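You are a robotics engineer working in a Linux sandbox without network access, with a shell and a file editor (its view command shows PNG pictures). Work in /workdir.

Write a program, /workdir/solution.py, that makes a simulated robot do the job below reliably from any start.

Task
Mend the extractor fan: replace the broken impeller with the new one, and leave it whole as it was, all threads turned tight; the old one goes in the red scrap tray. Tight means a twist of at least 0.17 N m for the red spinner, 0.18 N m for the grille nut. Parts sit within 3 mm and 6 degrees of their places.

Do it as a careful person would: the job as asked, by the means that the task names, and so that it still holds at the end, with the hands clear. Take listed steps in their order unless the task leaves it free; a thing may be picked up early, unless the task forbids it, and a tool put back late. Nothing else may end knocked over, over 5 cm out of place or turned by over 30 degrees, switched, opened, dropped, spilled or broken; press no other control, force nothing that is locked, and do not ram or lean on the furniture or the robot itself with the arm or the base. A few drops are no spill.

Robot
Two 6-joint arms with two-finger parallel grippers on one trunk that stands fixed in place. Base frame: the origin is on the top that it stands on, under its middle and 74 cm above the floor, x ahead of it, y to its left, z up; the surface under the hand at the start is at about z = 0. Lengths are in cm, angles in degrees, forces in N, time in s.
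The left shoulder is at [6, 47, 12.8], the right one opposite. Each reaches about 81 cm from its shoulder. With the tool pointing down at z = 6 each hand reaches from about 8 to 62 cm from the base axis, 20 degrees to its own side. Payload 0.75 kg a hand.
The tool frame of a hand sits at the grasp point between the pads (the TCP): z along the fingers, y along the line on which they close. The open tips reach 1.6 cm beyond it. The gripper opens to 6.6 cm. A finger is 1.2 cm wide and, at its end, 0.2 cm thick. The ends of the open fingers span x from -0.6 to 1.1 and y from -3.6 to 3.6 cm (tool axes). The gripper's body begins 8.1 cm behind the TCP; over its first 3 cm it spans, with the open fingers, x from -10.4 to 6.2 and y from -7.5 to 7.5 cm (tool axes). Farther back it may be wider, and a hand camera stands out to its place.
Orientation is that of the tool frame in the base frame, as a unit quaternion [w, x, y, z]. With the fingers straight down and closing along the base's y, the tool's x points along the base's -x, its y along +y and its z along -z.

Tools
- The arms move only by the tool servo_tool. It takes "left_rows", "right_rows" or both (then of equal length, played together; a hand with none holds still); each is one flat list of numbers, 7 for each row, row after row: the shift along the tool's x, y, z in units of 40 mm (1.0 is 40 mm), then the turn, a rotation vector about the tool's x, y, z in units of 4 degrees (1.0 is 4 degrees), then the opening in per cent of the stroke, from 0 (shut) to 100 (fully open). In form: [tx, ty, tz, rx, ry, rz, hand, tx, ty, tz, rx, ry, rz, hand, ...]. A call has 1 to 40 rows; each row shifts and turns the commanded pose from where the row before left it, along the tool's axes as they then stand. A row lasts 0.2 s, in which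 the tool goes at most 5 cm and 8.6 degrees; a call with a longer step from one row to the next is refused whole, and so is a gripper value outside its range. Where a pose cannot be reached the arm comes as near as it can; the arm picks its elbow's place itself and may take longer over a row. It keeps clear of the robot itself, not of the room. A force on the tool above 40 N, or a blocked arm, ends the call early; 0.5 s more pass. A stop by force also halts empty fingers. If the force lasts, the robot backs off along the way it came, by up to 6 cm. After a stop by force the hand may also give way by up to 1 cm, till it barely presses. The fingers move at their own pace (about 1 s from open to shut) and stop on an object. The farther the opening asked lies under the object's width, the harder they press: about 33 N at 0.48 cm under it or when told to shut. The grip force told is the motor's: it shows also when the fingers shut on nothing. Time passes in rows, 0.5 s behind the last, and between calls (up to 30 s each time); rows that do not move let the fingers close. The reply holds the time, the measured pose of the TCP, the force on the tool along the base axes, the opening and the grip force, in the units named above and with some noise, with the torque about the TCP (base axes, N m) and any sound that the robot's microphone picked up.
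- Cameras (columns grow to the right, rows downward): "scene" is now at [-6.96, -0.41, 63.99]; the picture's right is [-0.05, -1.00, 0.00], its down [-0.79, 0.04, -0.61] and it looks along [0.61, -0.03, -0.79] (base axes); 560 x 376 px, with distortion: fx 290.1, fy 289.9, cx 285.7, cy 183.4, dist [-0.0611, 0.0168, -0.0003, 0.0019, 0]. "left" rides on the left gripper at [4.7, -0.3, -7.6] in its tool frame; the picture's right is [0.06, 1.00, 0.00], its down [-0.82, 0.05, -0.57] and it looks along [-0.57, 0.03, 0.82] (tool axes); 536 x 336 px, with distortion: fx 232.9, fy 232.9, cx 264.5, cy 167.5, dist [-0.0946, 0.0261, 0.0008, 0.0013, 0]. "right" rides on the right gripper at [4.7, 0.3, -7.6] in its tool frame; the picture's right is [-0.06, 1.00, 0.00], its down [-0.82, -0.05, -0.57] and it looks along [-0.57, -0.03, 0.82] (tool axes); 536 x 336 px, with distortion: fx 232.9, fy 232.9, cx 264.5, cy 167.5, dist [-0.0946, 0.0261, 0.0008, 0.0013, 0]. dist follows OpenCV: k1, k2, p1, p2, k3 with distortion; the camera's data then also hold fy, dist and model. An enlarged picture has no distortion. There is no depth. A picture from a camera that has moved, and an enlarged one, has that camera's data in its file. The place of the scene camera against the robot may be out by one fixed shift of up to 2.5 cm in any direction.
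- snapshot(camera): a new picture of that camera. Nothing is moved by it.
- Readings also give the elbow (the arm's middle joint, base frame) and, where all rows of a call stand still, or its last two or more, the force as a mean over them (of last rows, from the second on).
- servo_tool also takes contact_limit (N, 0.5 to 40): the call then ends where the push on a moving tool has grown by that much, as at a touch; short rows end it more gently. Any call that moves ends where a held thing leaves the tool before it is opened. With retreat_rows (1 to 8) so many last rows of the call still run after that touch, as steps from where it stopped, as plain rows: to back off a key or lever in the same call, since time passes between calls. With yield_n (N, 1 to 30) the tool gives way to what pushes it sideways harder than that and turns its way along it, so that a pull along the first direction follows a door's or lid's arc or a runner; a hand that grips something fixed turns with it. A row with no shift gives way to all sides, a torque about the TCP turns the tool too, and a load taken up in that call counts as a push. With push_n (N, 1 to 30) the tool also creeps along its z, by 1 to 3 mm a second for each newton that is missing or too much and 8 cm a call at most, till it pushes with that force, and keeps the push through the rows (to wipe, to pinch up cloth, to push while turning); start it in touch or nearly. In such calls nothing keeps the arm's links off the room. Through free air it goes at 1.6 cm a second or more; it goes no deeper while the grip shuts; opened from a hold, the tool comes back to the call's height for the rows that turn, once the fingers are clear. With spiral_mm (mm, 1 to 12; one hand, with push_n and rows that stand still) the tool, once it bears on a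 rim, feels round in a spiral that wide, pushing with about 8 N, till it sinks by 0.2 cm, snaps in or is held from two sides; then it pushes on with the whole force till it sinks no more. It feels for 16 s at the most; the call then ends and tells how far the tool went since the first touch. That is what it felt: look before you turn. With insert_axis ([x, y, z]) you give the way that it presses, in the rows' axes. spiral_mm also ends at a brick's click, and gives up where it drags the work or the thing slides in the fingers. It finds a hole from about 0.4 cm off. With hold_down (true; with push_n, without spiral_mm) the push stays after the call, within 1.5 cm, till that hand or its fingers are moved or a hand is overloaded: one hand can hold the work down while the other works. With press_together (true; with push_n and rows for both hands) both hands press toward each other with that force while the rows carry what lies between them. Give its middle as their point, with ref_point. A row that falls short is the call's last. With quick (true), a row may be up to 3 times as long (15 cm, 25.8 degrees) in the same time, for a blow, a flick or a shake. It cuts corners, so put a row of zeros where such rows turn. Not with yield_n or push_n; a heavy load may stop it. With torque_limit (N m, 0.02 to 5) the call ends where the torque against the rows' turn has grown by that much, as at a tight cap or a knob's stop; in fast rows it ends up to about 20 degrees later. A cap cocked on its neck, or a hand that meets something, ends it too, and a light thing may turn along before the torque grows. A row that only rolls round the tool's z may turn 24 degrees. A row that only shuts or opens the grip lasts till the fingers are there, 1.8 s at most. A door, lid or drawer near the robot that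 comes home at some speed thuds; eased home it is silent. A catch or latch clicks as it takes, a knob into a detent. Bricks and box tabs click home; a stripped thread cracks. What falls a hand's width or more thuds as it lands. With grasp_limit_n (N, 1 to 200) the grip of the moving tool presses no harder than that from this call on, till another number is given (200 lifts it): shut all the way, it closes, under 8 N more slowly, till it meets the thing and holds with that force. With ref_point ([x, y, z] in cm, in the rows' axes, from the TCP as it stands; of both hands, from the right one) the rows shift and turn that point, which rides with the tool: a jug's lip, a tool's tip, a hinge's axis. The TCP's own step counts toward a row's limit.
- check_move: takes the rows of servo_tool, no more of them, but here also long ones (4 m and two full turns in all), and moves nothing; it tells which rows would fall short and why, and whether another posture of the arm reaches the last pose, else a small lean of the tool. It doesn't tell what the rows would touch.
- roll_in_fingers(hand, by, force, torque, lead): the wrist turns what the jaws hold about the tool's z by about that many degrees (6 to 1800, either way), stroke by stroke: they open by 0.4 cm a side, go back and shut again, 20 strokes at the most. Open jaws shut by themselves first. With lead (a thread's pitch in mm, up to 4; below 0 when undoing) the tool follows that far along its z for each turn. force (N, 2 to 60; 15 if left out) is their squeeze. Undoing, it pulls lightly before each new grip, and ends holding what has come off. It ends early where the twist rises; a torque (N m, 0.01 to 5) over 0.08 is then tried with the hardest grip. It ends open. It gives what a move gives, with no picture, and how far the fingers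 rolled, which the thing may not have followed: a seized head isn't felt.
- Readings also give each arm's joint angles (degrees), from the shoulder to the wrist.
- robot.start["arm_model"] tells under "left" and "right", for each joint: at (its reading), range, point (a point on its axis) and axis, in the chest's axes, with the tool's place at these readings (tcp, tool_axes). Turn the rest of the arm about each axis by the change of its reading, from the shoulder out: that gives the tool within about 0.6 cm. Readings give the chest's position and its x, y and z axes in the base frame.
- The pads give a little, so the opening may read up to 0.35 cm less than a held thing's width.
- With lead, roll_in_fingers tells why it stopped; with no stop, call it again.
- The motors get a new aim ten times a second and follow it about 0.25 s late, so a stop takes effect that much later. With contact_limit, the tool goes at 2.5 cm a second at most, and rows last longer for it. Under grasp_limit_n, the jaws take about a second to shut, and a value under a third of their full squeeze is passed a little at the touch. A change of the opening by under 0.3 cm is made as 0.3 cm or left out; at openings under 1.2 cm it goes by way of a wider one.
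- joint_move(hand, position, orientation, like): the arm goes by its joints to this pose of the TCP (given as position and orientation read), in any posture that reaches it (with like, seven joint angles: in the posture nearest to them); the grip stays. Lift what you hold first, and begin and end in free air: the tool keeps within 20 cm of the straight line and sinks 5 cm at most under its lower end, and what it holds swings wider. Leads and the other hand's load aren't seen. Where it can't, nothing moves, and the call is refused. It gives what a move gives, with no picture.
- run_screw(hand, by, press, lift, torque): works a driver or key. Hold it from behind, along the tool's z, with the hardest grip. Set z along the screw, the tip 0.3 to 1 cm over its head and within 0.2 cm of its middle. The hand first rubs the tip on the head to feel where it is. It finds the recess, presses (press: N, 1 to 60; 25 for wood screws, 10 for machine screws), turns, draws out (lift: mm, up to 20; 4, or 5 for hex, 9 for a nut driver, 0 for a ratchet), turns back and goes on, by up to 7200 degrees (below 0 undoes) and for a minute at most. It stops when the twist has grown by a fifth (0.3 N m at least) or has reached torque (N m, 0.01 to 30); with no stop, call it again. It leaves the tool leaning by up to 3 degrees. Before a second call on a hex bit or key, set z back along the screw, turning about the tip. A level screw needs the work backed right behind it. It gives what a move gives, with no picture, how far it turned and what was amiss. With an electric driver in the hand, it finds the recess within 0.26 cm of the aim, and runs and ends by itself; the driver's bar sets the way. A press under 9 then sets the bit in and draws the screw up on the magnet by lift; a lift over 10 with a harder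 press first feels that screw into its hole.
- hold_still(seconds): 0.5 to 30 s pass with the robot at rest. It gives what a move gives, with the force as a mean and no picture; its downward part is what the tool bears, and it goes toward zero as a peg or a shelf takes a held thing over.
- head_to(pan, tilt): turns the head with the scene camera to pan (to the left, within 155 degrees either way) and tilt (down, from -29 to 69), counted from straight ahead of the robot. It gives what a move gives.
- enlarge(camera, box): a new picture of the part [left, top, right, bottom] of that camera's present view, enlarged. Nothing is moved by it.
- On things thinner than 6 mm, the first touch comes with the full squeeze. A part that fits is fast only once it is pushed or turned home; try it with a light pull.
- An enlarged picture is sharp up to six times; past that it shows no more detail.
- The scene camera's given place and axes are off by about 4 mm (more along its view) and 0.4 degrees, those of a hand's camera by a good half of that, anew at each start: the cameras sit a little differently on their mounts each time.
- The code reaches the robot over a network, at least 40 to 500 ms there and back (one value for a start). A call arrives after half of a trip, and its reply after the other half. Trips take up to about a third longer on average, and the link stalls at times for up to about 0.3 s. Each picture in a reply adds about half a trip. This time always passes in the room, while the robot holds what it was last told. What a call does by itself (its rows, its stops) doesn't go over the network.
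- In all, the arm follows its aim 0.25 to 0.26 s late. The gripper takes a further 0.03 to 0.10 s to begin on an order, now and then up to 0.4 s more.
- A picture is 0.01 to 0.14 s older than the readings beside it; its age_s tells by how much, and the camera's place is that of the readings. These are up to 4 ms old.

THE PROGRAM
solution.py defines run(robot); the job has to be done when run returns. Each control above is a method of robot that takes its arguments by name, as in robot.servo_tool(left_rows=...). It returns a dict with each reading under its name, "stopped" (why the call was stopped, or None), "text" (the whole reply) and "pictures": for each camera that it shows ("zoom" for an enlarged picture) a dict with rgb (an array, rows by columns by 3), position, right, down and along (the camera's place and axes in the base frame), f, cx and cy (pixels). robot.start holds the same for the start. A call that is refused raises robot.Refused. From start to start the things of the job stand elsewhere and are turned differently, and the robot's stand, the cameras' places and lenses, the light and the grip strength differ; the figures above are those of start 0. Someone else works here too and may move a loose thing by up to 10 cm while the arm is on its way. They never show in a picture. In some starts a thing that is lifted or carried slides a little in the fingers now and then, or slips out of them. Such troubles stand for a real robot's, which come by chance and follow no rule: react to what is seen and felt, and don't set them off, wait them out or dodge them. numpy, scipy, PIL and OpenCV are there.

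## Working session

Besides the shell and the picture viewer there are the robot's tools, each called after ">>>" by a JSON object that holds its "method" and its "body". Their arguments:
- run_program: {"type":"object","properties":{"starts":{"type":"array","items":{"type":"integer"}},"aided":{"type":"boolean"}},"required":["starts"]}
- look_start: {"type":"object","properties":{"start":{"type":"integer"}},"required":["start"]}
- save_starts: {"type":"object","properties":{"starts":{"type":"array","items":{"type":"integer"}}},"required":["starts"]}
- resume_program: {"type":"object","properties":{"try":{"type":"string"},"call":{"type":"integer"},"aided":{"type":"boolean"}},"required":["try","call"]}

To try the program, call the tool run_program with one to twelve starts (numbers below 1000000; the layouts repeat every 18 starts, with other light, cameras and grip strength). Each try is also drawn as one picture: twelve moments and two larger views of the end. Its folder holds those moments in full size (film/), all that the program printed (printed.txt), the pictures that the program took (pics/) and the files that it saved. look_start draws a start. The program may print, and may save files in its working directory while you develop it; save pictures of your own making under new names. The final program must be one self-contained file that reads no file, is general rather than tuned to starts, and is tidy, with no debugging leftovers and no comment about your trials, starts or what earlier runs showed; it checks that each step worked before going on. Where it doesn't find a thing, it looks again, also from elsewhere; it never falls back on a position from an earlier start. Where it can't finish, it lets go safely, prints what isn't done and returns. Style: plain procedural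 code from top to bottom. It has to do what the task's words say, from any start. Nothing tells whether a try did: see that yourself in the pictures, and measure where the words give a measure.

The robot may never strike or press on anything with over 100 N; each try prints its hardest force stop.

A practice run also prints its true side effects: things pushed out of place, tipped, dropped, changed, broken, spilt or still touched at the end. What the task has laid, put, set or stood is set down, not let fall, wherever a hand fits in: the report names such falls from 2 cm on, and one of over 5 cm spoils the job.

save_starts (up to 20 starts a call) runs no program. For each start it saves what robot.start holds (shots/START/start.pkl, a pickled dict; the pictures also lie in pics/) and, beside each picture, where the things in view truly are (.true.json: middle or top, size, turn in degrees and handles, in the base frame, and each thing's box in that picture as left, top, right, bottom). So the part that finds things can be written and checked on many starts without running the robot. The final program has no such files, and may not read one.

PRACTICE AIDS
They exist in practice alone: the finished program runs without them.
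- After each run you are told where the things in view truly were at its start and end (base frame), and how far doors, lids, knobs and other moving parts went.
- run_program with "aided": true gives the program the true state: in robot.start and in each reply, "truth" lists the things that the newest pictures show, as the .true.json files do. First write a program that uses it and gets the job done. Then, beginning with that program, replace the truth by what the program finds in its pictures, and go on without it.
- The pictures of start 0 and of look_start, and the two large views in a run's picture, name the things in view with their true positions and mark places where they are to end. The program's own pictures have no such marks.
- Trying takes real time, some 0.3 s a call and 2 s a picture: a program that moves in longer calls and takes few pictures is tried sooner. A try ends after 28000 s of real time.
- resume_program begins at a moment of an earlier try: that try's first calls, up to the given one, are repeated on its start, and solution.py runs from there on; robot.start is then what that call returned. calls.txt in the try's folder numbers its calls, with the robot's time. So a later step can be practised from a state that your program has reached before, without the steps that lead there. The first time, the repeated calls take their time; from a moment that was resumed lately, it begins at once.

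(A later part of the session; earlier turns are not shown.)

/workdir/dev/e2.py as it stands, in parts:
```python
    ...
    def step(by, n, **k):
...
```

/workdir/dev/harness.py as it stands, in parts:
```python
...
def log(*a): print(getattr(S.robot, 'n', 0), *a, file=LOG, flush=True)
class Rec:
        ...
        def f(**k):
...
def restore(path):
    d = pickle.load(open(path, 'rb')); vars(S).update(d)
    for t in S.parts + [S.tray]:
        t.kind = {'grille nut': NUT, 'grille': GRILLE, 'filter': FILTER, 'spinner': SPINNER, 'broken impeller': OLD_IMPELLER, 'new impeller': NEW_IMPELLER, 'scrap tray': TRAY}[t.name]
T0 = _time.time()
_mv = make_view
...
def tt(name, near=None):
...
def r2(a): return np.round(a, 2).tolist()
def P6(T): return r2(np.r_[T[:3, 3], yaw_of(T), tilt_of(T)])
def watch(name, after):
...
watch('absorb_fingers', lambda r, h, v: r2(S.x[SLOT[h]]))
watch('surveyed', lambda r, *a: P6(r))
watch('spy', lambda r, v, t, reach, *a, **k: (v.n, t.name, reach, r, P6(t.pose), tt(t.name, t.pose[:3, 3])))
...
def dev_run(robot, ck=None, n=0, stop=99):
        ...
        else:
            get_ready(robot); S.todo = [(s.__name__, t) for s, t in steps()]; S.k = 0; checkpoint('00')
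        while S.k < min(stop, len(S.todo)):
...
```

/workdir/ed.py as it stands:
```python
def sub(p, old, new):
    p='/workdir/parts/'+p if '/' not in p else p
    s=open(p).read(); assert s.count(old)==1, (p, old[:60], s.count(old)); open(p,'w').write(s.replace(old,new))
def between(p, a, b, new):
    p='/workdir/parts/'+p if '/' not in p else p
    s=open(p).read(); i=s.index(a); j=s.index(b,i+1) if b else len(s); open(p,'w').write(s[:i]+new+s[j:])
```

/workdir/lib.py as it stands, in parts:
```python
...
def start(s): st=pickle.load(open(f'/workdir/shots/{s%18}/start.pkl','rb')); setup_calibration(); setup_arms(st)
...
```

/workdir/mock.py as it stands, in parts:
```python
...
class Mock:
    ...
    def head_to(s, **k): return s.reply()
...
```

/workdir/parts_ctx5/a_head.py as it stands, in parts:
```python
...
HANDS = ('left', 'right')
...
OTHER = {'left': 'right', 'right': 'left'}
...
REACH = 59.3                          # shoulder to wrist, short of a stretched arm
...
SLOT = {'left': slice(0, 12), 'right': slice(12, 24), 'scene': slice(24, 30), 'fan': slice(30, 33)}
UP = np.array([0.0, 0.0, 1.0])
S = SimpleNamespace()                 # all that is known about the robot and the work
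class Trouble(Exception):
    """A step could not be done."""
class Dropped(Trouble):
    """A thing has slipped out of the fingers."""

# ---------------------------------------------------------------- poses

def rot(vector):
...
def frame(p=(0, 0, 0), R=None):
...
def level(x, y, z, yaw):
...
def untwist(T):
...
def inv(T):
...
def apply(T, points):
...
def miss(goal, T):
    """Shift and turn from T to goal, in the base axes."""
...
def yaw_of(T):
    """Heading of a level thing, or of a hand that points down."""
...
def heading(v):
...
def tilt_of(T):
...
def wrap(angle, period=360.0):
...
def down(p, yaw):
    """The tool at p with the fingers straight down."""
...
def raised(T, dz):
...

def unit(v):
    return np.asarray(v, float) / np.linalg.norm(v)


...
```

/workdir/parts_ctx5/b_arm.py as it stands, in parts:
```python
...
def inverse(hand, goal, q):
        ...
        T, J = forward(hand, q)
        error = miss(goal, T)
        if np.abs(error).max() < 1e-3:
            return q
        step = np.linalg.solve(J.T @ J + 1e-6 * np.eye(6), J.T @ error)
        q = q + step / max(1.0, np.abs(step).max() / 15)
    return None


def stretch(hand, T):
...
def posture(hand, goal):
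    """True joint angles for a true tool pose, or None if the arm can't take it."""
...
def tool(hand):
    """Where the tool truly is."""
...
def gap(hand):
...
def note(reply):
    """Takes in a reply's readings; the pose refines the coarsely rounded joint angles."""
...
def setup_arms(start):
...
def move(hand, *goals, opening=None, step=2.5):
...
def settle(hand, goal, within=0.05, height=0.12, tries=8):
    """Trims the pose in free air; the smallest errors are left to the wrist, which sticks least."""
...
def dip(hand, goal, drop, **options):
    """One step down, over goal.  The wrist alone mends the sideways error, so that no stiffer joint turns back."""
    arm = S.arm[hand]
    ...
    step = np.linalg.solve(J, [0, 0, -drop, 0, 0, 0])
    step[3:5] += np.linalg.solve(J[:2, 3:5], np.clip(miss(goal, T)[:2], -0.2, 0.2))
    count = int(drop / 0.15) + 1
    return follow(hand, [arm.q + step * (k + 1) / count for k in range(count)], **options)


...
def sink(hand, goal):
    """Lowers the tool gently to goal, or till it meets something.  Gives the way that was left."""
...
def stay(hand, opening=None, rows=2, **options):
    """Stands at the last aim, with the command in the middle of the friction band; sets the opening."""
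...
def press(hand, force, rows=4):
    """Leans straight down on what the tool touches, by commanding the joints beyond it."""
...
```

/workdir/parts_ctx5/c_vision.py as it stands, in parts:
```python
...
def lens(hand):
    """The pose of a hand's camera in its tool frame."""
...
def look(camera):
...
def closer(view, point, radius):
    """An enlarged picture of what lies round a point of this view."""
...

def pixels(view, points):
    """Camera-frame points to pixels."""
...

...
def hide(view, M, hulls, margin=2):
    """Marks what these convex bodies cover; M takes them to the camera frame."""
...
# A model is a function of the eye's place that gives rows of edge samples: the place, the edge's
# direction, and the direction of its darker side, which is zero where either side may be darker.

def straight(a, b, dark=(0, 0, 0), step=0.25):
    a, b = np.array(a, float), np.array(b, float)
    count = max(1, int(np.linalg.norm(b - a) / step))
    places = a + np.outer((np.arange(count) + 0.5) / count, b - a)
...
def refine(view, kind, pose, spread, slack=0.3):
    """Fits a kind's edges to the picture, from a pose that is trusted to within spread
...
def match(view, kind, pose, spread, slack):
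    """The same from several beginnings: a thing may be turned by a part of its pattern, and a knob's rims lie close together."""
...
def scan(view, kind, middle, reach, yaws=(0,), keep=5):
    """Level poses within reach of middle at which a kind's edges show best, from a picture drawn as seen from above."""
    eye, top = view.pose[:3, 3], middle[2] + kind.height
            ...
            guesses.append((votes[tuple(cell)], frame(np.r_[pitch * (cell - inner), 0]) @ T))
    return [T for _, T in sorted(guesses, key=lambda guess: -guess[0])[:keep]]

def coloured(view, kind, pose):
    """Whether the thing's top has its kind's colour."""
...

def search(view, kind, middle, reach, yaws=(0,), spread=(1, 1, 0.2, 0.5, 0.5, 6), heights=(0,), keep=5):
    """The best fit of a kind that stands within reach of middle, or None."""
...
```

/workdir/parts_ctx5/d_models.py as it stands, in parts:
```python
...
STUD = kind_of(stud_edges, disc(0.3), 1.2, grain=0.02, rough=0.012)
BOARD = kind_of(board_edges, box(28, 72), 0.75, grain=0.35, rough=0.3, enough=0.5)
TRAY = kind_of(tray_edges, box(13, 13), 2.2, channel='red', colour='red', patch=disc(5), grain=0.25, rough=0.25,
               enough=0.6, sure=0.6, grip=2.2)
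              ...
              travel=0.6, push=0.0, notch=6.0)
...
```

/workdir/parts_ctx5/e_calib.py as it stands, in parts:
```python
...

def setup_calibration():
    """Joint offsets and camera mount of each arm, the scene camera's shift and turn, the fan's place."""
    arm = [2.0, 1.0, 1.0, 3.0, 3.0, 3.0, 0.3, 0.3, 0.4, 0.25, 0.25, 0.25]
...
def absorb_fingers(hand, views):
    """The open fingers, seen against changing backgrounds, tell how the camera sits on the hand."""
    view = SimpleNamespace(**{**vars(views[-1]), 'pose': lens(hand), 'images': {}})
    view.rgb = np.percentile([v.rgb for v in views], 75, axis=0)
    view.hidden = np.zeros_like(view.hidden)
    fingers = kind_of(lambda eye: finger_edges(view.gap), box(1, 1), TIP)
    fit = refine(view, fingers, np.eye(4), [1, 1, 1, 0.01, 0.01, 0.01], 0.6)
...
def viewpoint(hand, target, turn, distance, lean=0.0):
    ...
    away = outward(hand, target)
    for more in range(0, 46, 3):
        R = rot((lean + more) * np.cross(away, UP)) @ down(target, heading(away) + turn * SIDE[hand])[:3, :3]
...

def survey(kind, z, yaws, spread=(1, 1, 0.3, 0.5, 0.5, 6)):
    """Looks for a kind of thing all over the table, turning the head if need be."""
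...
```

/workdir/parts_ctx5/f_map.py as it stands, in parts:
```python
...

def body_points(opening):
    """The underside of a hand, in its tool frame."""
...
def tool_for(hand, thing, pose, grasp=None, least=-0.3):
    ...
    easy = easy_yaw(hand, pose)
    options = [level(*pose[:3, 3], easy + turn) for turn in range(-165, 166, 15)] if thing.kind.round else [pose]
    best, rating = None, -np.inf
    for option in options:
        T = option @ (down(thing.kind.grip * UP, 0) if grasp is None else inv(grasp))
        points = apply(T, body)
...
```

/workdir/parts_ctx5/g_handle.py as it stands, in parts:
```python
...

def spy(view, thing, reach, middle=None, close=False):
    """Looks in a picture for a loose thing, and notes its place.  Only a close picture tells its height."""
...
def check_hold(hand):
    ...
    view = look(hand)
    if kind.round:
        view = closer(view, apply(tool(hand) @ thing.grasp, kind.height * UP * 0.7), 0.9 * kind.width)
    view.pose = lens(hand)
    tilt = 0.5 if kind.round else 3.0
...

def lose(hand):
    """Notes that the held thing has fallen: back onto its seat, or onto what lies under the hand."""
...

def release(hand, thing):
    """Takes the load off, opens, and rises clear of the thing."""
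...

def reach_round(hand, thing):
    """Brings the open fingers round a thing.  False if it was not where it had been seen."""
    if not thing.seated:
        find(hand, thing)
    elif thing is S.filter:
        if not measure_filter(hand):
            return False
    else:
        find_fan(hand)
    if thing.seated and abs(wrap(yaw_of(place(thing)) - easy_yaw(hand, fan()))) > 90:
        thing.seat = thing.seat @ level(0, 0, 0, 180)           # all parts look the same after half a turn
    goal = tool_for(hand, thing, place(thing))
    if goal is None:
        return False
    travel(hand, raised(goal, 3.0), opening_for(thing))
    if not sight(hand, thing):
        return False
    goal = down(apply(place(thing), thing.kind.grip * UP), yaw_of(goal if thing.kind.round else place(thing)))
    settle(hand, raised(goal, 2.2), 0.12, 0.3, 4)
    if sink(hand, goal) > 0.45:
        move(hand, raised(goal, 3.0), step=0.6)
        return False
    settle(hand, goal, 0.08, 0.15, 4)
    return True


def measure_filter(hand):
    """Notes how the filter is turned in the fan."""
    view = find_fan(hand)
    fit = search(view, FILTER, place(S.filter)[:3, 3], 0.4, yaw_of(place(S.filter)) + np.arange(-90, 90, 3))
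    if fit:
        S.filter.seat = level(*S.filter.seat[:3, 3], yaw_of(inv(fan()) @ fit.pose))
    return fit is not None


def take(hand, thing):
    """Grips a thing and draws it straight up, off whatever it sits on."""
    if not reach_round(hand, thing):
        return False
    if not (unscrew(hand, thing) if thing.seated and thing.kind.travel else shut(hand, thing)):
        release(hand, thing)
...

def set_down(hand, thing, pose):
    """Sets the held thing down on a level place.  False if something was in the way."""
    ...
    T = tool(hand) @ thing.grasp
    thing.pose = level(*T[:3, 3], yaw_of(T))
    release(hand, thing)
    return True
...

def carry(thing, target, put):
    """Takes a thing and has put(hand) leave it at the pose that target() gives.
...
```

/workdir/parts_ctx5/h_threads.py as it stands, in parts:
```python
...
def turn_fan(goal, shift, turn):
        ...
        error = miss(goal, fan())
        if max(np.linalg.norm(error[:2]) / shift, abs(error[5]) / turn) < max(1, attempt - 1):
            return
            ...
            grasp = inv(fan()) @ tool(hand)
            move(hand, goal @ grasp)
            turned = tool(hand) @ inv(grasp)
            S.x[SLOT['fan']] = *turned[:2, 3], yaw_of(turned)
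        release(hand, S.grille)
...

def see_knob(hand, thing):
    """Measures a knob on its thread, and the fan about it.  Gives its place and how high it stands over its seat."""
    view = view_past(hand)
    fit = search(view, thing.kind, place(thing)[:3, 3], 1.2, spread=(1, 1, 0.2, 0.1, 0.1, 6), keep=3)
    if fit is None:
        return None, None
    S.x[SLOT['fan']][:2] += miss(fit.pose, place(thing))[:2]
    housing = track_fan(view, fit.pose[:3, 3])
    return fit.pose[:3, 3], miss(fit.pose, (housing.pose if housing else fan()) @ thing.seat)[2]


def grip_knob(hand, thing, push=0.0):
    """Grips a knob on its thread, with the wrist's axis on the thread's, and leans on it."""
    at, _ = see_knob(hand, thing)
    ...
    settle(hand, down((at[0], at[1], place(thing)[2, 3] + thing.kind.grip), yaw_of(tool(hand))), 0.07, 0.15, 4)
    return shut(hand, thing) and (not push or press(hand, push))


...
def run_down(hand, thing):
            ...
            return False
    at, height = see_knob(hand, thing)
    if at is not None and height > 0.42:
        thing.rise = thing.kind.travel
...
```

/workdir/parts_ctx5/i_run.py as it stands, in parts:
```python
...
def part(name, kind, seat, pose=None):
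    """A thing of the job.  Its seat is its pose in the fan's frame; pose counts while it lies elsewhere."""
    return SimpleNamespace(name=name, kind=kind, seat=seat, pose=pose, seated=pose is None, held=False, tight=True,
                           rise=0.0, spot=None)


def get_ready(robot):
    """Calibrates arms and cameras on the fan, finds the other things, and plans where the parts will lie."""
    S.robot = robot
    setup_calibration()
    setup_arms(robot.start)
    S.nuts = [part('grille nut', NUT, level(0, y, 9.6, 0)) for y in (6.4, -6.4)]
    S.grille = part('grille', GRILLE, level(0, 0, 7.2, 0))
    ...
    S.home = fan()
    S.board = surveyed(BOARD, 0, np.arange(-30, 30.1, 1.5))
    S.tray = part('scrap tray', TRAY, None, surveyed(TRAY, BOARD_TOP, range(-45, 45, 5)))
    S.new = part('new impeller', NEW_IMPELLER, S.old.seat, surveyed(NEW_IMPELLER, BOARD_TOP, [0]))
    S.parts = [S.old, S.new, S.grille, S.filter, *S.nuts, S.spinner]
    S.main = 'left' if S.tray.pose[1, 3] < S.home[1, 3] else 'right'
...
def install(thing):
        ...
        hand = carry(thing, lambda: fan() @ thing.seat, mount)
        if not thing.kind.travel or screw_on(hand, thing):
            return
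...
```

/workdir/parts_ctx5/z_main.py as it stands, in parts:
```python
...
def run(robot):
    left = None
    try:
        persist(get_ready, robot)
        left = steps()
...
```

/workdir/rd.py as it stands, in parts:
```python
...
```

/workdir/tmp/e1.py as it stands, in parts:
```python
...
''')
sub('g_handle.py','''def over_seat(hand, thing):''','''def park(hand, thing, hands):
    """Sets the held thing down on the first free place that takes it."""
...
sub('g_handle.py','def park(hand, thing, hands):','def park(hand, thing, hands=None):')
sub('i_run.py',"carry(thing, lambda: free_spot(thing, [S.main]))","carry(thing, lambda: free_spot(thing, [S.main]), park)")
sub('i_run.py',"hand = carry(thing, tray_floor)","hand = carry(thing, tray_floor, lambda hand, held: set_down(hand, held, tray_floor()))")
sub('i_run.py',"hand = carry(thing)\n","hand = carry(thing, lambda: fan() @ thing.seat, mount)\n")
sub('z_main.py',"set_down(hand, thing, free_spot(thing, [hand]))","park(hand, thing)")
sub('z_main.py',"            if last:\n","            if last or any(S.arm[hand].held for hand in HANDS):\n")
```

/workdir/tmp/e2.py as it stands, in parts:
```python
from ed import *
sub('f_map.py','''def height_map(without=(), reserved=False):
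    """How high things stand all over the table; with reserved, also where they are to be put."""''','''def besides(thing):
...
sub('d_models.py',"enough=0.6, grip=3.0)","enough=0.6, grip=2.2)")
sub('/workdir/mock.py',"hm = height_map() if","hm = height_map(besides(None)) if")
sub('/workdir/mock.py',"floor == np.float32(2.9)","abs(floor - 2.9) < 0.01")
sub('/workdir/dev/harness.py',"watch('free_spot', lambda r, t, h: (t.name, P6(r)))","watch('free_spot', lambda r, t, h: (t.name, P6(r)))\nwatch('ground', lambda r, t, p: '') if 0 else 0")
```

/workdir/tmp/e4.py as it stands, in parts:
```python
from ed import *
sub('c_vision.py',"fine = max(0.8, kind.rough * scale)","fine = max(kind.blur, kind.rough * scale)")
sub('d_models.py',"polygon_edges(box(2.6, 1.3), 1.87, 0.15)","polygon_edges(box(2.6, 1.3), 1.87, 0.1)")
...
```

```bash
cd /workdir && python3 - <<'E'
from ed import *
# ---- head
sub('a_head.py','''def unit(v):''','''def backed(T, distance):
    return T @ frame((0, 0, -distance))


def unturned(T):
    """T without its whole quarter turns."""
    return T @ level(0, 0, 0, wrap(yaw_of(T), 90) - yaw_of(T))


def altered(record, **changes):
    return SimpleNamespace(**{**vars(record), **changes})


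def unit(v):''')
# ---- arm
sub('b_arm.py','''    """One step down, over goal.  The wrist alone mends the sideways error, so that no stiffer joint turns back."""''','''    """One step down, over goal.  The wrist alone mends place and heading, so that no stiffer joint turns back."""''')
sub('b_arm.py','''    step[3:5] += np.linalg.solve(J[:2, 3:5], np.clip(miss(goal, T)[:2], -0.2, 0.2))
''','''    error = miss(goal, T)
    step[3:5] += np.linalg.solve(J[:2, 3:5], np.clip(error[:2], -0.2, 0.2))
    if abs(error[5] - J[5] @ step) > 0.5:
        step[5] += np.clip((error[5] - J[5] @ step) * J[5, 5], -2, 2)
''')
# ---- vision
sub('c_vision.py','''def pixels(view, points):''','''def seen_from(view, T):
    """The same view with all poses told in the frame T."""
    return altered(view, pose=inv(T) @ view.pose)


def pixels(view, points):''')
sub('c_vision.py','''    """Level poses within reach of middle at which a kind's edges show best, from a picture drawn as seen from above."""''','''    """Level poses within reach of middle at which a kind's edges show best, each with its votes."""''')
sub('c_vision.py','''    return [T for _, T in sorted(guesses, key=lambda guess: -guess[0])[:keep]]''','''    return sorted(guesses, key=lambda guess: -guess[0])[:keep]''')
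between('c_vision.py','def search(',None,'''def best_of(view, kind, fits):
    fits = [fit for fit in fits if fit.share > kind.enough and coloured(view, kind, fit.pose)]
    return max(fits, key=lambda fit: fit.share ** 3 * fit.seen, default=None)


def search(view, kind, middle, reach, yaws=(0,), spread=(1, 1, 0.2, 0.5, 0.5, 6), heights=(0,), keep=5):
    """The best fit of a kind that stands within reach of middle, or None."""
    guesses = [T for dz in heights for _, T in scan(view, kind, middle + dz * UP, reach, yaws, keep)]
    return best_of(view, kind, [match(view, kind, T, spread, 3 * kind.grain) for T in guesses])


def hunt(view, kind, middle, reach):
    """The best fit of a kind that lies within reach of middle at any height and leans any way, or None."""
    eye, guesses = view.pose[:3, 3], []
    coarse = altered(kind, grain=max(kind.grain, kind.radius / 18))
    leans = [rot(lean * np.array([np.cos(way), np.sin(way), 0]))
             for lean in (0, 15, 30, 45) for way in np.linspace(0, 2 * np.pi, max(1, lean // 3), endpoint=False)]
    for R in leans:
        for part_way in np.geomspace(0.55, 1.15, 13):
            F = frame(eye + part_way * (middle - eye), R)
            found = scan(seen_from(view, F), coarse, np.zeros(3), reach, [0] if kind.round else range(0, 90, 10), 2)
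            guesses += [(votes, F @ T) for votes, T in found if -1 < (F @ T)[2, 3] < 12]
    blur = coarse.grain * view.focal[0] / np.linalg.norm(middle - eye)
    blurred = altered(view, rgb=cv2.GaussianBlur(view.rgb, (0, 0), 0.8 * blur), images={})
    fits = []
    for _, T in sorted(guesses, key=lambda guess: -guess[0])[:40]:
        T = refine(blurred, altered(kind, rough=coarse.grain / 4), T, LOOSELY, 2.5 * coarse.grain).pose
        fits.append(match(view, kind, T, LOOSELY, 2 * kind.grain))
    return best_of(view, kind, fits)
''')
sub('c_vision.py','''# direction, and the direction of its darker side, which is zero where either side may be darker.
''','''# direction, and the direction of its darker side, which is zero where either side may be darker.

LOOSELY = (1, 1, 1, 8, 8, 8)            # how little the pose of a leaning thing is trusted

''')
# ---- calibration
sub('e_calib.py','''    view = SimpleNamespace(**{**vars(views[-1]), 'pose': lens(hand), 'images': {}})
    view.rgb = np.percentile([v.rgb for v in views], 75, axis=0)
    view.hidden = np.zeros_like(view.hidden)
''','''    view = altered(views[-1], pose=lens(hand), rgb=np.percentile([v.rgb for v in views], 75, axis=0), images={},
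                   hidden=np.zeros_like(views[-1].hidden))
''')
between('e_calib.py','def survey(',None,'''def survey(kind, z, yaws, spread=(1, 1, 0.3, 0.5, 0.5, 6), near=None):
    """Looks for a kind of thing near a point or else all over the table, turning the head if need be."""
    for pan, tilt in ((None, None), (0, 58), (30, 55), (-30, 55), (0, 45), (0, 69)):
        if pan is not None:
            note(S.robot.head_to(pan=pan, tilt=tilt))
        view = look('scene')
        eye, sight = view.pose[:3, 3], view.pose[:3, 2]
        middle, reach = (eye + sight * (z - eye[2]) / sight[2], 42) if near is None else (np.r_[near[:2], z], 20)
        fit = search(view, kind, middle, reach, yaws, spread, keep=8)
        if fit:
            return view, fit
    raise Trouble('the head camera does not find one of the things')


def surveyed(kind, z, yaws, near=None):
    pose = survey(kind, z, yaws, (1, 1, 0.1, 0.3, 0.3, 6), near)[1].pose
    return level(*pose[:2, 3], z, yaw_of(pose))
''')
# ---- map
sub('f_map.py','''def body_points(opening):''','''def grounded(thing, pose):
    return tilt_of(pose) < 7 and abs(pose[2, 3] - ground(thing, pose[:3, 3])) < 2


def aligned(thing, pose, like):
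    """A round thing's pose may be taken at any heading: that of like."""
    return pose @ level(0, 0, 0, yaw_of(inv(pose) @ like) if thing.kind.round else 0)


def body_points(opening):''')
sub('f_map.py','''    options = [level(*pose[:3, 3], easy + turn) for turn in range(-165, 166, 15)] if thing.kind.round else [pose]
    best, rating = None, -np.inf
    for option in options:
        T = option @ (''','''    best, rating = None, -np.inf
    for turn in range(-165, 166, 15) if thing.kind.round else [0]:
        T = aligned(thing, pose, level(0, 0, 0, easy + turn)) @ (''')
# ---- handling
between('g_handle.py','def spy(','# ------------------------------------------------------------',
'''def note_place(view, thing, pose, close=False):
    """A thing that lies on the ground is taken as level.  Only a close picture tells its height."""
    if grounded(thing, pose):
        found, ray = pose[:3, 3], apply(pose, thing.kind.height * UP) - view.pose[:3, 3]
        z = found[2] if close else ground(thing, found)
        pose = level(*(found + ray * (z - found[2]) / ray[2]), yaw_of(pose))
    thing.pose = pose


def spy(view, thing, reach, middle=None, close=False):
    """Looks in a picture for a loose thing that lies as flat or as leaning as before, and notes its place."""
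    kind = thing.kind
    for other in S.parts:
        if other is not thing and other.kind is kind:
            hide(view, inv(view.pose) @ place(other), [solid(other)])
    base = thing.pose if middle is None else level(*middle, yaw_of(thing.pose))
    flat = middle is not None or grounded(thing, base)
    yaws = [0] if kind.round else range(-9, 10, 3) if reach < 3 else range(-90, 90, 3)
    fit = search(seen_from(view, base), kind, np.zeros(3), reach, yaws, (1, 1, 0.2, 1, 1, 6) if flat else LOOSELY)
    if fit is None or fit.share < (kind.enough if close else kind.sure):
        return False
    pose = base @ (unturned(fit.pose) if close else fit.pose)
    if flat and not grounded(thing, pose):
        return False
    note_place(view, thing, pose, close)
    return True


def spy_fallen(view, thing):
    """Looks in a picture for a thing that may have fallen onto the fan or against it."""
    fit = hunt(view, thing.kind, thing.pose[:3, 3] * [1, 1, 0], 12)
    if fit is None or fit.share < thing.kind.sure:
        return False
    turned = abs(yaw_of(inv(thing.pose) @ fit.pose)) > 90
    note_place(view, thing, fit.pose @ level(0, 0, 0, 180 * turned))
    return True


def find(hand, thing):
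    """Looks for a loose thing where it was, then round about, then all over the table.  False if it has moved."""
    for view in overlook(hand, apply(thing.pose, thing.kind.height * UP), 29 if thing.fallen else 23):
        if spy(view, thing, 2.5):
            return True
        if spy(view, thing, 14) or thing.fallen and spy_fallen(view, thing):
            return False
    clear_view()
    tiles = [np.array([x, y, 0.3]) for x in (2, 20, 38) for y in (-28, 0, 28)]
    for middle in sorted(tiles, key=lambda tile: np.linalg.norm(tile - thing.pose[:3, 3])):
        note(S.robot.head_to(pan=float(heading(middle + [30, 0, 0])), tilt=66))
        if spy(closer(look('scene'), middle, 14), thing, 17, middle):
            return False
    thing.fallen = thing is not S.tray
    raise Trouble('the %s is not to be found' % thing.name)


def see_filter(hand):
    """The filter's pose in the fan's frame; None if it is not in the fan."""
    view = find_fan(hand)
    fit = search(view, FILTER, place(S.filter)[:3, 3], 1.0, yaw_of(place(S.filter)) + np.arange(-90, 90, 3))
    return fit and inv(fan()) @ fit.pose


def locate(hand, thing):
    """Measures a thing from above.  False if it is not where it was."""
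    if not thing.seated:
        return find(hand, thing)
    if thing is S.filter:
        pose = see_filter(hand)
        if pose is not None:
            thing.seat = level(*thing.seat[:3, 3], yaw_of(pose))
        return pose is not None
    find_fan(hand)
    return True


def sight(hand, thing):
    """Measures a thing from close by, before it is gripped."""
    if thing.seated:
        return see_fan(hand) is not None
    view = look(hand)
    if thing.kind.round:
        view = closer(view, apply(thing.pose, thing.kind.height * UP), 3)
    return spy(view, thing, 1.5, close=True)


def check_hold(hand):
    """Measures how the held thing sits in the fingers.  False if it has slid out of sight or far askew."""
    thing = S.arm[hand].held
    kind = thing.kind
    view = look(hand)
    if kind.round:
        view = closer(view, apply(tool(hand) @ thing.grasp, kind.height * UP * 0.7), 0.9 * kind.width)
    view.pose = inv(thing.grasp) @ lens(hand)
    tilt = 0.5 if kind.round else 3.0
    spread = (0.5, 0.5, 0.15, tilt, tilt, 4)
    fits = [match(view, kind, np.eye(4), spread, slack) for slack in (0.15, 0.4)]
    fit = best_of(view, kind, fits) or search(view, kind, np.zeros(3), 1.2, spread=spread)
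    if fit:
        thing.grasp = thing.grasp @ unturned(fit.pose)
    return fit is not None and tilt_of(thing.grasp) < 8


def see_stud(hand, thing):
    """The pose of a knob's seat, measured past the held knob; None if the fan is not where it was.
    The grille has play on its studs, so a nut's stud is measured by itself."""
    view = view_past(hand)
    housing = track_fan(view, apply(fan(), thing.seat[:3, 3]))
    if housing is None:
        return None
    seat = fan() @ thing.seat
    if thing.kind is NUT:
        at = apply(housing.pose, thing.seat[:3, 3])
        stud = search(closer(view, at + 1.2 * UP, 1.5), STUD, at, 0.35, spread=(1, 1, 0.02, 0.05, 0.05, 1), keep=3)
        seat[:2, 3] = stud.pose[:2, 3] if stud else at[:2]
    return seat


''')
between('g_handle.py','def lose(','def release(','''def mislay(thing, pose):
    thing.held, thing.seated, thing.fallen, thing.pose = False, False, True, pose


def lose(hand):
    """Notes that the held thing has fallen."""
    thing, S.arm[hand].held = S.arm[hand].held, None
    T = tool(hand) @ thing.grasp
    mislay(thing, level(*T[:2, 3], min(BOARD_TOP, ground(thing, T[:3, 3])), yaw_of(T)))
    raise Dropped('the %s has slipped out of the fingers' % thing.name)


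''')
between('g_handle.py','def reach_round(','def set_down(','''def reach_round(hand, thing):
    """Brings the open fingers round a thing.  False if it was not where it had been seen."""
    if not locate(hand, thing):
        return False
    half_turn = level(0, 0, 0, 180)                             # all parts look the same after it
    if thing.seated and abs(wrap(yaw_of(place(thing)) - easy_yaw(hand, fan()))) > 90:
        thing.seat = thing.seat @ half_turn
    elif not thing.seated and tool_for(hand, thing, thing.pose) is None:
        thing.pose = thing.pose @ half_turn
    goal = tool_for(hand, thing, place(thing))
    if goal is None:
        return False
    travel(hand, backed(goal, 3.0), opening_for(thing))
    thing.unseen = not sight(hand, thing) and not thing.unseen  # a second look from above is trusted alone
    if thing.unseen:
        return False
    goal = aligned(thing, place(thing), goal) @ down(thing.kind.grip * UP, 0)
    settle(hand, backed(goal, 2.2), 0.12, 0.3, 4)
    if tilt_of(goal) > 3:
        move(hand, goal, step=0.3)
    elif sink(hand, goal) > 0.45:
        move(hand, raised(goal, 3.0), step=0.6)
        return False
    settle(hand, goal, 0.08, 0.15, 4)
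    return True


def take(hand, thing):
    """Grips a thing and draws it straight up, off whatever it sits on."""
    if not reach_round(hand, thing):
        return False
    if not (unscrew(hand, thing) if thing.seated and thing.kind.travel else shut(hand, thing)):
        release(hand, thing)
        return False
    T, pose = tool(hand), place(thing)
    thing.grasp = inv(T) @ aligned(thing, pose, T)
    thing.grasp[1, 3] = 0
    height = 1.5 + (thing.seated or thing.fallen) * (3.5 if thing is S.grille else thing.kind.entry)
    S.arm[hand].held, thing.held, thing.seated, thing.pose = thing, True, False, pose
    move(hand, within_reach(hand, raised(T, height)), step=0.35)
    if tilt_of(T) > 5:
        upright = raised(aloft(hand, down(T[:3, 3], yaw_of(T))), 0.5 * thing.kind.radius)
        move(hand, within_reach(hand, frame(upright[:3, 3], T[:3, :3])), within_reach(hand, upright), step=1.0)
    return True


''')
sub('g_handle.py','''    thing.pose = level(*T[:3, 3], yaw_of(T))
    release''','''    thing.pose, thing.fallen = level(*T[:3, 3], yaw_of(T)), False
    release''')
sub('g_handle.py','''        if kind.round:
            seat = level(*seat[:3, 3], yaw_of(tool(hand) @ thing.grasp))
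        goal = frame(shift + (kind.travel,)) @ seat @ inv(thing.grasp)''','''        goal = frame(shift + (kind.travel,)) @ aligned(thing, seat, tool(hand) @ thing.grasp) @ inv(thing.grasp)''')
between('g_handle.py','def carry(',None,'''def sits_well(hand, thing):
    """The filter's ring is so low that only a picture tells whether the filter lies inside it."""
    if thing is not S.filter:
        return True
    pose = see_filter(hand)
    if pose is not None:
        error = untwist(unturned(inv(thing.seat) @ pose))
        if np.linalg.norm(error[:2]) < 0.27 and abs(error[5]) < 4.5:
            return True
    mislay(thing, place(thing))
    return False


def carry(thing, target, put):
    """Takes a thing and has put(hand, thing) leave it at the pose that target() gives.  Where no hand can do
    that alone, the thing goes by way of a place between the arms; a fallen thing is first laid flat."""
    for _ in range(12):
        takers, putters = [[hand for hand in (S.main, S.helper) if tool_for(hand, thing, pose) is not None] or [S.main]
                           for pose in (place(thing), target())]
        hand = next((hand for hand in takers if hand in putters), takers[0])
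        direct = hand in putters and not (thing.fallen and put is mount)
        rest(OTHER[hand])
        if direct and put is mount and thing.kind.radius > 2:
            find_fan(hand)
        try:
            if not take(hand, thing):
                continue
            if direct and put(hand, thing):
                return hand
            park(hand, thing, [hand] if hand in putters else HANDS)
        except Dropped:
            continue
    raise Trouble('the %s could not be brought to its place' % thing.name)
''')
# ---- threads
sub('h_threads.py','''        if max(np.linalg.norm(error[:2]) / shift, abs(error[5]) / turn) < max(1, attempt - 1):''','''        if np.linalg.norm(error[:2]) < max(shift, 0.5 * attempt) and abs(error[5]) < max(turn, 2.5 * attempt):''')
sub('h_threads.py','''            move(hand, goal @ grasp)
''','''            move(hand, goal @ grasp)
            settle(hand, goal @ grasp, 0.2, 0.3, 3)
''')
between('h_threads.py','def see_knob(','def grip_knob(','''def see_knob(hand, thing):
    """Measures a knob on its thread, and the fan about it.  Gives its place and how high it stands over its seat;
    where only the fan shows well, that tells the place."""
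    view = view_past(hand)
    fit = search(view, thing.kind, place(thing)[:3, 3], 1.2, spread=(1, 1, 0.2, 0.1, 0.1, 6), keep=3)
    if fit is None:
        return track_fan(view, place(thing)[:3, 3]) and place(thing)[:3, 3], thing.rise
    S.x[SLOT['fan']][:2] += miss(fit.pose, place(thing))[:2]
    housing = track_fan(view, fit.pose[:3, 3])
    return fit.pose[:3, 3], miss(fit.pose, (housing.pose if housing else fan()) @ thing.seat)[2]


''')
sub('h_threads.py','''    at, height = see_knob(hand, thing)
    if at is not None and height > 0.42:''','''    if see_knob(hand, thing)[1] > 0.42:''')
# ---- run
sub('i_run.py','''    return SimpleNamespace(name=name, kind=kind, seat=seat, pose=pose, seated=pose is None, held=False, tight=True,
                           rise=0.0, spot=None)''','''    return SimpleNamespace(name=name, kind=kind, seat=seat, pose=pose, seated=pose is None, held=False, fallen=False,
                           unseen=False, tight=True, rise=0.0, spot=None)''')
sub('i_run.py','''def get_ready(robot):''','''def get_ready():''')
sub('i_run.py','''    S.robot = robot
    setup_calibration()
    setup_arms(robot.start)
''','''    setup_calibration()
''')
sub('i_run.py','''    S.board = surveyed(BOARD, 0, np.arange(-30, 30.1, 1.5))
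    S.tray = part('scrap tray', TRAY, None, surveyed(TRAY, BOARD_TOP, range(-45, 45, 5)))
''','''    S.tray = part('scrap tray', TRAY, None, surveyed(TRAY, BOARD_TOP, range(-45, 45, 5)))
    S.board = surveyed(BOARD, 0, np.arange(-30, 30.1, 1.5), near=(S.home + S.tray.pose)[:3, 3] / 2)
''')
sub('i_run.py','''        if not thing.kind.travel or screw_on(hand, thing):''','''        if (screw_on if thing.kind.travel else sits_well)(hand, thing):''')
sub('z_main.py','''    left = None
    try:
        persist(get_ready, robot)''','''    S.robot, left = robot, None
    setup_arms(robot.start)
    try:
        persist(get_ready)''')
sub('/workdir/dev/harness.py','get_ready(robot); S.todo','S.robot = robot; setup_arms(robot.start); persist(get_ready); S.todo')
sub('/workdir/dev/harness.py','''    for t in S.parts + [S.tray]:
        t.kind = {''','''    for t in S.parts + [S.tray]:
        vars(t).setdefault('fallen', False); vars(t).setdefault('unseen', False)
        t.kind = {''')
sub('/workdir/lib.py','''    for t in S.parts + [S.tray]:
        t.kind = {''','''    for t in S.parts + [S.tray]:
        vars(t).setdefault('fallen', False); vars(t).setdefault('unseen', False)
        t.kind = {''')
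sub('/workdir/dev/harness.py',"watch('surveyed', lambda r, *a: P6(r))","watch('surveyed', lambda r, *a, **k: P6(r))\nwatch('spy_fallen', lambda r, v, t: (v.n, t.name, r, P6(t.pose), tt(t.name, t.pose[:3, 3])))\nwatch('see_filter', lambda r, h: r is not None and (r2(untwist(inv(S.filter.seat) @ r)), tt('filter')))")
E
python3 mk.py dev/go.py; cat > tmp/hunt0.py <<'E'
from reg import *
import time
for n in (268,270,272,274):
    v=load(dict(run='022_start2',n=n)); t=time.time(); f=hunt(v,GRILLE,np.array([22,13.7,0]),12)
    print(n,round(time.time()-t,1),f and (round(f.share,2),round(f.seen,2),f.pose[:3,3],tilt_of(f.pose),yaw_of(f.pose)))
E
python3 tmp/hunt0.py; cat mock.py | cut -c1-200
```

```text
268 13.4 None
270 12.4 (np.float64(0.97), np.float64(0.82), array([27.25, 12.76,  6.42]), np.float64(39.6556931023574), np.float64(-9.230241894099674))
272 11.5 (np.float64(1.0), np.float64(0.8), array([27.34, 12.82,  6.34]), np.float64(39.40007169225642), np.float64(-9.206280412765011))
274 11.0 (np.float64(0.99), np.float64(0.96), array([27.31, 12.82,  6.49]), np.float64(39.625342781582), np.float64(-9.075781993507793))
"""offline kinematic mock: python3 mock.py 0 1 2 ..."""
import sys, json, traceback, glob, pickle
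exec(''.join(open(f).read() for f in sorted(glob.glob('/workdir/parts/*.py'))))
np.set_printoptions(suppress=True, linewidth=200, precision=1)
NS = SimpleNamespace
class Refused(Exception): pass
def stack():
    f = sys._getframe(3); out = []
    while f and f.f_code.co_name not in ('one', 'run'): out.append(f.f_code.co_name); f = f.f_back
    return '<'.join(o for o in out if o not in ('follow', 'move', 'play'))
HULL = np.vstack([np.mgrid[x0:x1:5j, -y:y:7j, z0:z1:3j].reshape(3, -1).T for x0, x1, y, z0, z1 in ((-3, 3, 7.5, -11, -8), (-10.4, -3, 2.3, -13, -8), (3, 6.2, 2.3, -10, -6.8), (-3.5, 3.5, 3.5, -22, -11
class Mock:
    Refused = Refused
    def __init__(s, st): s.start = st; s.t = 0; s.n = 0; s.worst = {}; s.tq = 0; s.wound = 0
    def init(s):
        s.q = {h: S.arm[h].q.copy() for h in HANDS}; s.c = {h: S.arm[h].q.copy() for h in HANDS}; s.g = {h: 6.6 for h in HANDS}
    def low(s, key, v, at=''):
        if v < s.worst.get(key, (99,))[0]: s.worst[key] = (round(float(v), 1), stack() + str(at))
    def reply(s, stopped=None):
        r = dict(stopped=stopped, text='', clock=s.t)
        for h in HANDS:
            T = forward(h, s.q[h])[0]; x, y, z, w = Rotation.from_matrix(T[:3, :3]).as_quat()
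            r.update({h + '_position': T[:3, 3], h + '_orientation': [w, x, y, z], h + '_joint angles': np.insert(s.q[h], 2, 0), h + '_finger_gap': s.g[h], h + '_moment': [0, 0, s.tq], h + '_wrist_for
        return r
    def head_to(s, **k): return s.reply()
    def servo_tool(s, **k):
        if not hasattr(s, 'q'): s.init()
        h = 'left' if 'left_rows' in k else 'right'; rows = np.reshape(k[h + '_rows'], (-1, 7)); s.n += 1; s.t += 0.9
        T = forward(h, s.c[h])[0]; hm = height_map(besides(None)) if hasattr(S, 'parts') and (len(rows) > 2 or 'contact_limit' in k) and np.abs(rows[:, :3]).max() > 0.02 else None
        for r in rows:
            s.t += 0.2
            if np.linalg.norm(r[:3]) * 4 > 5 or np.linalg.norm(r[3:6]) * 4 > (24 if np.abs(r[:5]).max() < 1e-4 else 8.6): raise Refused('step')
            T = T @ twist(4 * r[:6]); q = inverse(h, T, s.c[h])
            if q is None or np.any(q < S.arm[h].limits[:, 0]) or np.any(q > S.arm[h].limits[:, 1]): raise Exception('OUT OF REACH %s %s %s' % (h, T[:3, 3], q))
            s.c[h] = q; s.q[h] = np.clip(s.q[h], q - STICTION, q + STICTION)
            U = forward(h, s.q[h] + offsets(h))[0]; s.low('j5', abs(q[4]))
            want = r[6] * 6.6 / 100
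            near = [t for t in getattr(S, 'parts', []) if t is S.arm[h].held or np.linalg.norm(apply(place(t), t.kind.grip * UP) - U[:3, 3]) < 0.9]
            gripping = near and want < near[0].kind.width
            s.g[h] = near[0].kind.width if gripping else want
            s.tq = s.tq + 0.01 * abs(r[5]) * 4 if gripping else 0
            P = apply(U, HULL); s.low('pole', np.linalg.norm(P[:, :2], axis=1).min() - 2.5)
            O = apply(forward(OTHER[h], s.q[OTHER[h]] + offsets(OTHER[h]))[0], HULL); s.low('hands', np.linalg.norm(P[:, None] - O[None], axis=2).min())
            if hm is not None:
                d = P[:, 2] - hm[tuple(cells(P).T)]; s.low('body', d.min(), (h, P[d.argmin()], HULL[d.argmin()], fan()[:2, 3]))
                t = S.arm[h].held
                if t is not None and 'sink' not in stack() and 'take' not in stack() and 'settle' not in stack():
                    B = apply(U @ t.grasp, t.kind.outline); s.low('held', (B[:, 2] - hm[tuple(cells(B).T)]).min())
            if 'contact_limit' in k and hm is not None:
                t = S.arm[h].held
                if t is not None and 'set_down' in stack():
                    p = (U @ t.grasp)[:3, 3]; floor = hm[tuple(cells(p))]
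                    if p[2] < (1.1 if abs(floor - 2.9) < 0.01 else floor) + 0.08: s.c[h] = s.q[h].copy(); return s.reply('contact')
                if 'steady' in stack() and U[2, 3] < 10.75: s.c[h] = s.q[h].copy(); return s.reply('contact')
        return s.reply()
def one(n):
    st = pickle.load(open(f'/workdir/shots/{n}/start.pkl', 'rb')); vars(S).clear()
    T = json.load(open(glob.glob(f'/workdir/shots/{n}/pics/*scene.true.json')[0])); T = T if isinstance(T, list) else T.get('things', T.get('truth'))
    def g(name, z):
        o = [o for o in T if name in o['name'] and 'centre' in o][0]; return level(*o['centre'][:2], z, o['yaw'] + 90)
    G = globals(); rng = np.random.default_rng(n + int(SEED))
    def dummy(camera, *a): return NS(camera=camera, pose=frame((0, 0, 50)), hidden=None)
    def absorb_(view, fit, moved=True):
        if fit.pose[0, 3] and not S.x[30]:
            S.x[30:] = *fit.pose[:2, 3], yaw_of(fit.pose)
            for h in HANDS: S.x[SLOT[h]][:6] = rng.normal(size=6) * [1.2, .5, .5, 2, 2, 2]
    perfect = lambda pose: NS(pose=pose, share=1.0, seen=1.0)
    G.update(look=dummy, view_past=dummy, closer=lambda v, *a: v, absorb_fan=absorb_, absorb_fingers=lambda *a: 0, fit_fan=lambda *a, **k: perfect(fan()),
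             survey=lambda *a: (None, perfect(g('housing', 0))), surveyed=lambda k, z, y: g({id(BOARD): 'board', id(TRAY): 'scrap', id(NEW_IMPELLER): 'new imp'}[id(k)], z),
             spy=lambda *a, **k: True, match=lambda v, k, pose, *a: perfect(pose), refine=lambda v, k, pose, *a: perfect(pose), search=lambda v, k, mid, reach, yaws=(0,), *a, **kw: perfect(level(*mid,
    G['press'] = lambda *a: True
    exec(open('/workdir/mock_more.py').read(), G)
    m = Mock(st)
    try:
        get_ready(m)
        for step, thing in steps(): step(thing)
        turn_fan(S.home, .3, 2); [rest(h) for h in HANDS]; res = 'ok'
    except Exception as e: res = repr(e) + ' ' + '>'.join(f.name for f in traceback.extract_tb(e.__traceback__))
    return '%d %s calls %d t %d %s' % (n, res, m.n, m.t, ' '.join('%s=%s%s' % (k, v[0], '(%s)' % v[1] if v[0] < {'j5': 12, 'pole': 2, 'hands': 2.5, 'body': 0.7, 'held': 0.5}[k] else '') for k, v in m.
import os
SEED = os.environ.get('SEED', 0)
if __name__ == '__main__':
    from multiprocessing import Pool
    for r in Pool(os.cpu_count()).imap(one, [int(a) for a in sys.argv[1:]] or range(18)): print(r)
```

```bash
cd /workdir && cat mock_more.py | cut -c1-200; python3 - <<'E'
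from ed import *
sub('h_threads.py','''    return shut(hand, thing) and (not push or press(hand, push))
''','''    if shut(hand, thing):
        return not push or press(hand, push)
    if gap(hand) < 0.5 and not thing.tight:                     # it has fallen off its thread
        mislay(thing, place(thing))
    return False
''')
sub('/workdir/mock.py','get_ready(m)','S.robot = m; setup_arms(m.start); get_ready()')
sub('/workdir/mock.py','surveyed=lambda k, z, y:','coloured=lambda *a: True, surveyed=lambda k, z, y, **kw:')
E
time OMP_NUM_THREADS=1 python3 mock.py 0 1 2 3 7 9 12 14 | cut -c1-220
```

```text
if os.environ.get('TR'):
    def _w(name):
        f=globals()[name]
        def g(*a,**k):
            r=f(*a,**k); print(name,[getattr(x,'name',x) for x in a if not isinstance(x,np.ndarray)], r if not isinstance(r,np.ndarray) else r[:3,3]); return r
        globals()[name]=g
    for _n in os.environ['TR'].split(','): _w(_n)
0 ok calls 710 t 1620 pole=3.9 hands=3.7 j5=52.2 body=3.2 held=0.1(dip<hover<mount<carry<install)
1 ok calls 671 t 1554 pole=4.2 hands=3.7 j5=41.8 body=2.7 held=0.2(dip<hover<mount<carry<install)
2 ok calls 709 t 1620 pole=4.6 hands=3.7 j5=39.9 body=0.7 held=0.1(dip<hover<mount<carry<install)
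3 ok calls 710 t 1624 j5=46.3 pole=4.7 hands=3.7 body=0.8 held=0.2(dip<hover<mount<carry<install)
7 Trouble('the grille nut could not be brought to its place') one>install>carry calls 628 t 1457 j5=44.4 pole=5.0 hands=3.7 body=1.6 held=0.2(dip<hover<mount<carry<install)
9 Trouble('the grille nut could not be brought to its place') one>install>carry calls 593 t 1379 pole=3.9 hands=3.7 j5=41.1 body=3.2 held=0.2(dip<hover<mount<carry<install)
12 ok calls 710 t 1616 pole=3.6 hands=3.7 j5=48.4 body=2.7 held=0.1(dip<hover<mount<carry<install)
14 ok calls 674 t 1544 pole=3.1 hands=3.7 j5=41.3 body=-1.1(travel<reach_round<take<carry<install('left', array([ 2.5, 37.1, 23.9]), array([ 3. ,  7.5, -8. ]), array([22.5,  0.6]))) held=0.1(dip<hover<mount<carry<install
real	3m38.486s
user	5m40.326s
sys	1m25.352s
```

```bash
cd /workdir && TR=take,mount,over_seat,check_hold,reach_round,park,sink,tool_for OMP_NUM_THREADS=1 python3 mock.py 9 | tail -22 | cut -c1-160
```

```text
tool_for ['right', 'grille nut'] None
reach_round ['left', 'grille nut'] False
take ['left', 'grille nut'] False
tool_for ['left', 'grille nut'] [ 9.2 29.8  1.8]
tool_for ['right', 'grille nut'] None
tool_for ['left', 'grille nut'] [20.4  9.7 11.4]
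tool_for ['right', 'grille nut'] None
reach_round ['left', 'grille nut'] False
take ['left', 'grille nut'] False
tool_for ['left', 'grille nut'] [ 9.2 29.8  1.8]
tool_for ['right', 'grille nut'] None
tool_for ['left', 'grille nut'] [20.4  9.7 11.4]
tool_for ['right', 'grille nut'] None
reach_round ['left', 'grille nut'] False
take ['left', 'grille nut'] False
tool_for ['left', 'grille nut'] [ 9.2 29.8  1.8]
tool_for ['right', 'grille nut'] None
tool_for ['left', 'grille nut'] [20.4  9.7 11.4]
tool_for ['right', 'grille nut'] None
reach_round ['left', 'grille nut'] False
take ['left', 'grille nut'] False
9 Trouble('the grille nut could not be brought to its place') one>install>carry calls 593 t 1379 pole=3.9 hands=3.7 j5=41.1 body=3.2 held=0.2(dip<hover<mount<g<
```

```bash
cd /workdir && python3 - <<'E'
from lib import *
start(0)
for d in (12,14,16,17.5,20,23):
  for a in (-80,-45):
    t=np.r_[S.arm['left'].points[1][:2]+d*np.array([np.cos(np.radians(a)),np.sin(np.radians(a))]),1.4]
    print(d,a,[(turn) for turn in range(-160,161,20) if viewpoint('left',t,turn,23) is not None],'lean-20',[(turn) for turn in range(-160,161,20) if viewpoint('left',t,turn,23,-20) is not None])
E
```

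```text
12 -80 [] lean-20 [-160, -140, -120, -100, -80, -60, -40, 0, 40, 80, 100, 120, 140, 160]
12 -45 [] lean-20 [-160, -140, -120, -100, -80, -60, -40, 0, 40, 80, 100, 120, 140, 160]
14 -80 [] lean-20 [-160, -140, -120, -100, -80, -60, -40, -20, 0, 20, 40, 60, 80, 100, 120, 140, 160]
14 -45 [] lean-20 [-160, -140, -120, -100, -80, -60, -40, -20, 0, 20, 40, 60, 80, 100, 120, 140, 160]
16 -80 [] lean-20 [-160, -140, -120, -100, -80, -60, -40, -20, 0, 20, 40, 60, 80, 100, 120, 140, 160]
16 -45 [] lean-20 [-160, -140, -120, -100, -80, -60, -40, -20, 0, 20, 40, 60, 80, 100, 120, 140, 160]
17.5 -80 [-120, 120] lean-20 [-160, -140, -120, -100, -80, -60, -40, -20, 0, 20, 40, 60, 80, 100, 120, 140, 160]
17.5 -45 [-120, 120] lean-20 [-160, -140, -120, -100, -80, -60, -40, -20, 0, 20, 40, 60, 80, 100, 120, 140, 160]
20 -80 [-160, -140, -120, -100, -80, -60, -40, -20, 0, 40, 80, 100, 120, 140, 160] lean-20 [-160, -140, -120, -100, -80, -60, -40, -20, 0, 20, 40, 60, 80, 100, 120, 140, 160]
20 -45 [-160, -140, -120, -100, -80, -60, -40, -20, 0, 40, 80, 100, 120, 140, 160] lean-20 [-160, -140, -120, -100, -80, -60, -40, -20, 0, 20, 40, 60, 80, 100, 120, 140, 160]
23 -80 [-160, -140, -120, -100, -80, -60, -40, -20, 0, 20, 40, 60, 80, 100, 120, 140, 160] lean-20 [-160, -140, -120, -100, -80, -60, -40, -20, 0, 20, 40, 60, 80, 100, 120, 140, 160]
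23 -45 [-160, -140, -120, -100, -80, -60, -40, -20, 0, 20, 40, 60, 80, 100, 120, 140, 160] lean-20 [-160, -140, -120, -100, -80, -60, -40, -20, 0, 20, 40, 60, 80, 100, 120, 140, 160]
```

```bash
cd /workdir && python3 - <<'E'
from ed import *
sub('e_calib.py','for more in range(0, 46, 3):','for more in sorted(range(45, -25, -3), key=abs):')
sub('g_handle.py','''    clear_view()
    tiles = [np.array([x, y, 0.3]) for x in (2, 20, 38) for y in (-28, 0, 28)]
    for middle in sorted(tiles, key=lambda tile: np.linalg.norm(tile - thing.pose[:3, 3])):''','''    clear_view()
    before, tiles = thing.pose[:3, 3], [np.array([x, y, 0.3]) for x in (2, 20, 38) for y in (-28, 0, 28)]
    for middle in sorted(tiles, key=lambda tile: np.linalg.norm(tile - before)):''')
sub('g_handle.py','''thing, 17, middle):
            return False''','''thing, 17, middle):
            return np.linalg.norm(thing.pose[:3, 3] - before) < 1''')
E
cat > dev/drops.py <<'E'
# rehearsal of drop recovery: the fingers are opened on purpose over the fan's edge
_take = take
def take(hand, thing):
    ok = _take(hand, thing)
    if ok and S.k in PLAN and not thing.fallen:
        d = PLAN.pop(S.k)
        other = thing.spot if S.k < 5 and thing.spot is not None else S.tray.pose if S.k == 5 else thing.pose
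        way = unit((other - fan())[:3, 3] * [1, 1, 0] + 1e-3)
        T = tool(hand); T[:2, 3] = fan()[:2, 3] + d * way[:2]
        if posture(hand, aloft(hand, T)) is None or stretch(hand, aloft(hand, T)) > REACH - .5: PLAN[S.k] = d; return ok
        move(hand, aloft(hand, tool(hand)), aloft(hand, T))
        stay(hand, opening_for(thing), 4); log('INJECT', thing.name, d); lose(hand)
    return ok
def run(robot):
    global PLAN
    rng = np.random.default_rng(int(abs(robot.start['left_position'][0] * 1000 + robot.start['pictures']['scene']['f'] * 1e4)))
    PLAN = {int(k): round(float(rng.uniform(2, 10.5)), 1) for k in rng.choice([1, 2, 3, 4, 5, 6, 7, 8, 9, 10], 3, replace=False, p=np.array([1, 3, 3, 1, 2, 2, 1, 2, 2, 1]) / 18)}
    print(PLAN); dev_run(robot)
E
OMP_NUM_THREADS=1 python3 mock.py 7 9 | cut -c1-120; python3 mk.py dev/drops.py
```

```text
7 ok calls 708 t 1623 j5=44.4 pole=5.0 hands=3.7 body=1.6 held=0.1(dip<hover<mount<carry<install)
9 ok calls 674 t 1547 pole=3.9 hands=3.7 j5=41.1 body=3.2 held=0.1(dip<hover<mount<carry<install)
```

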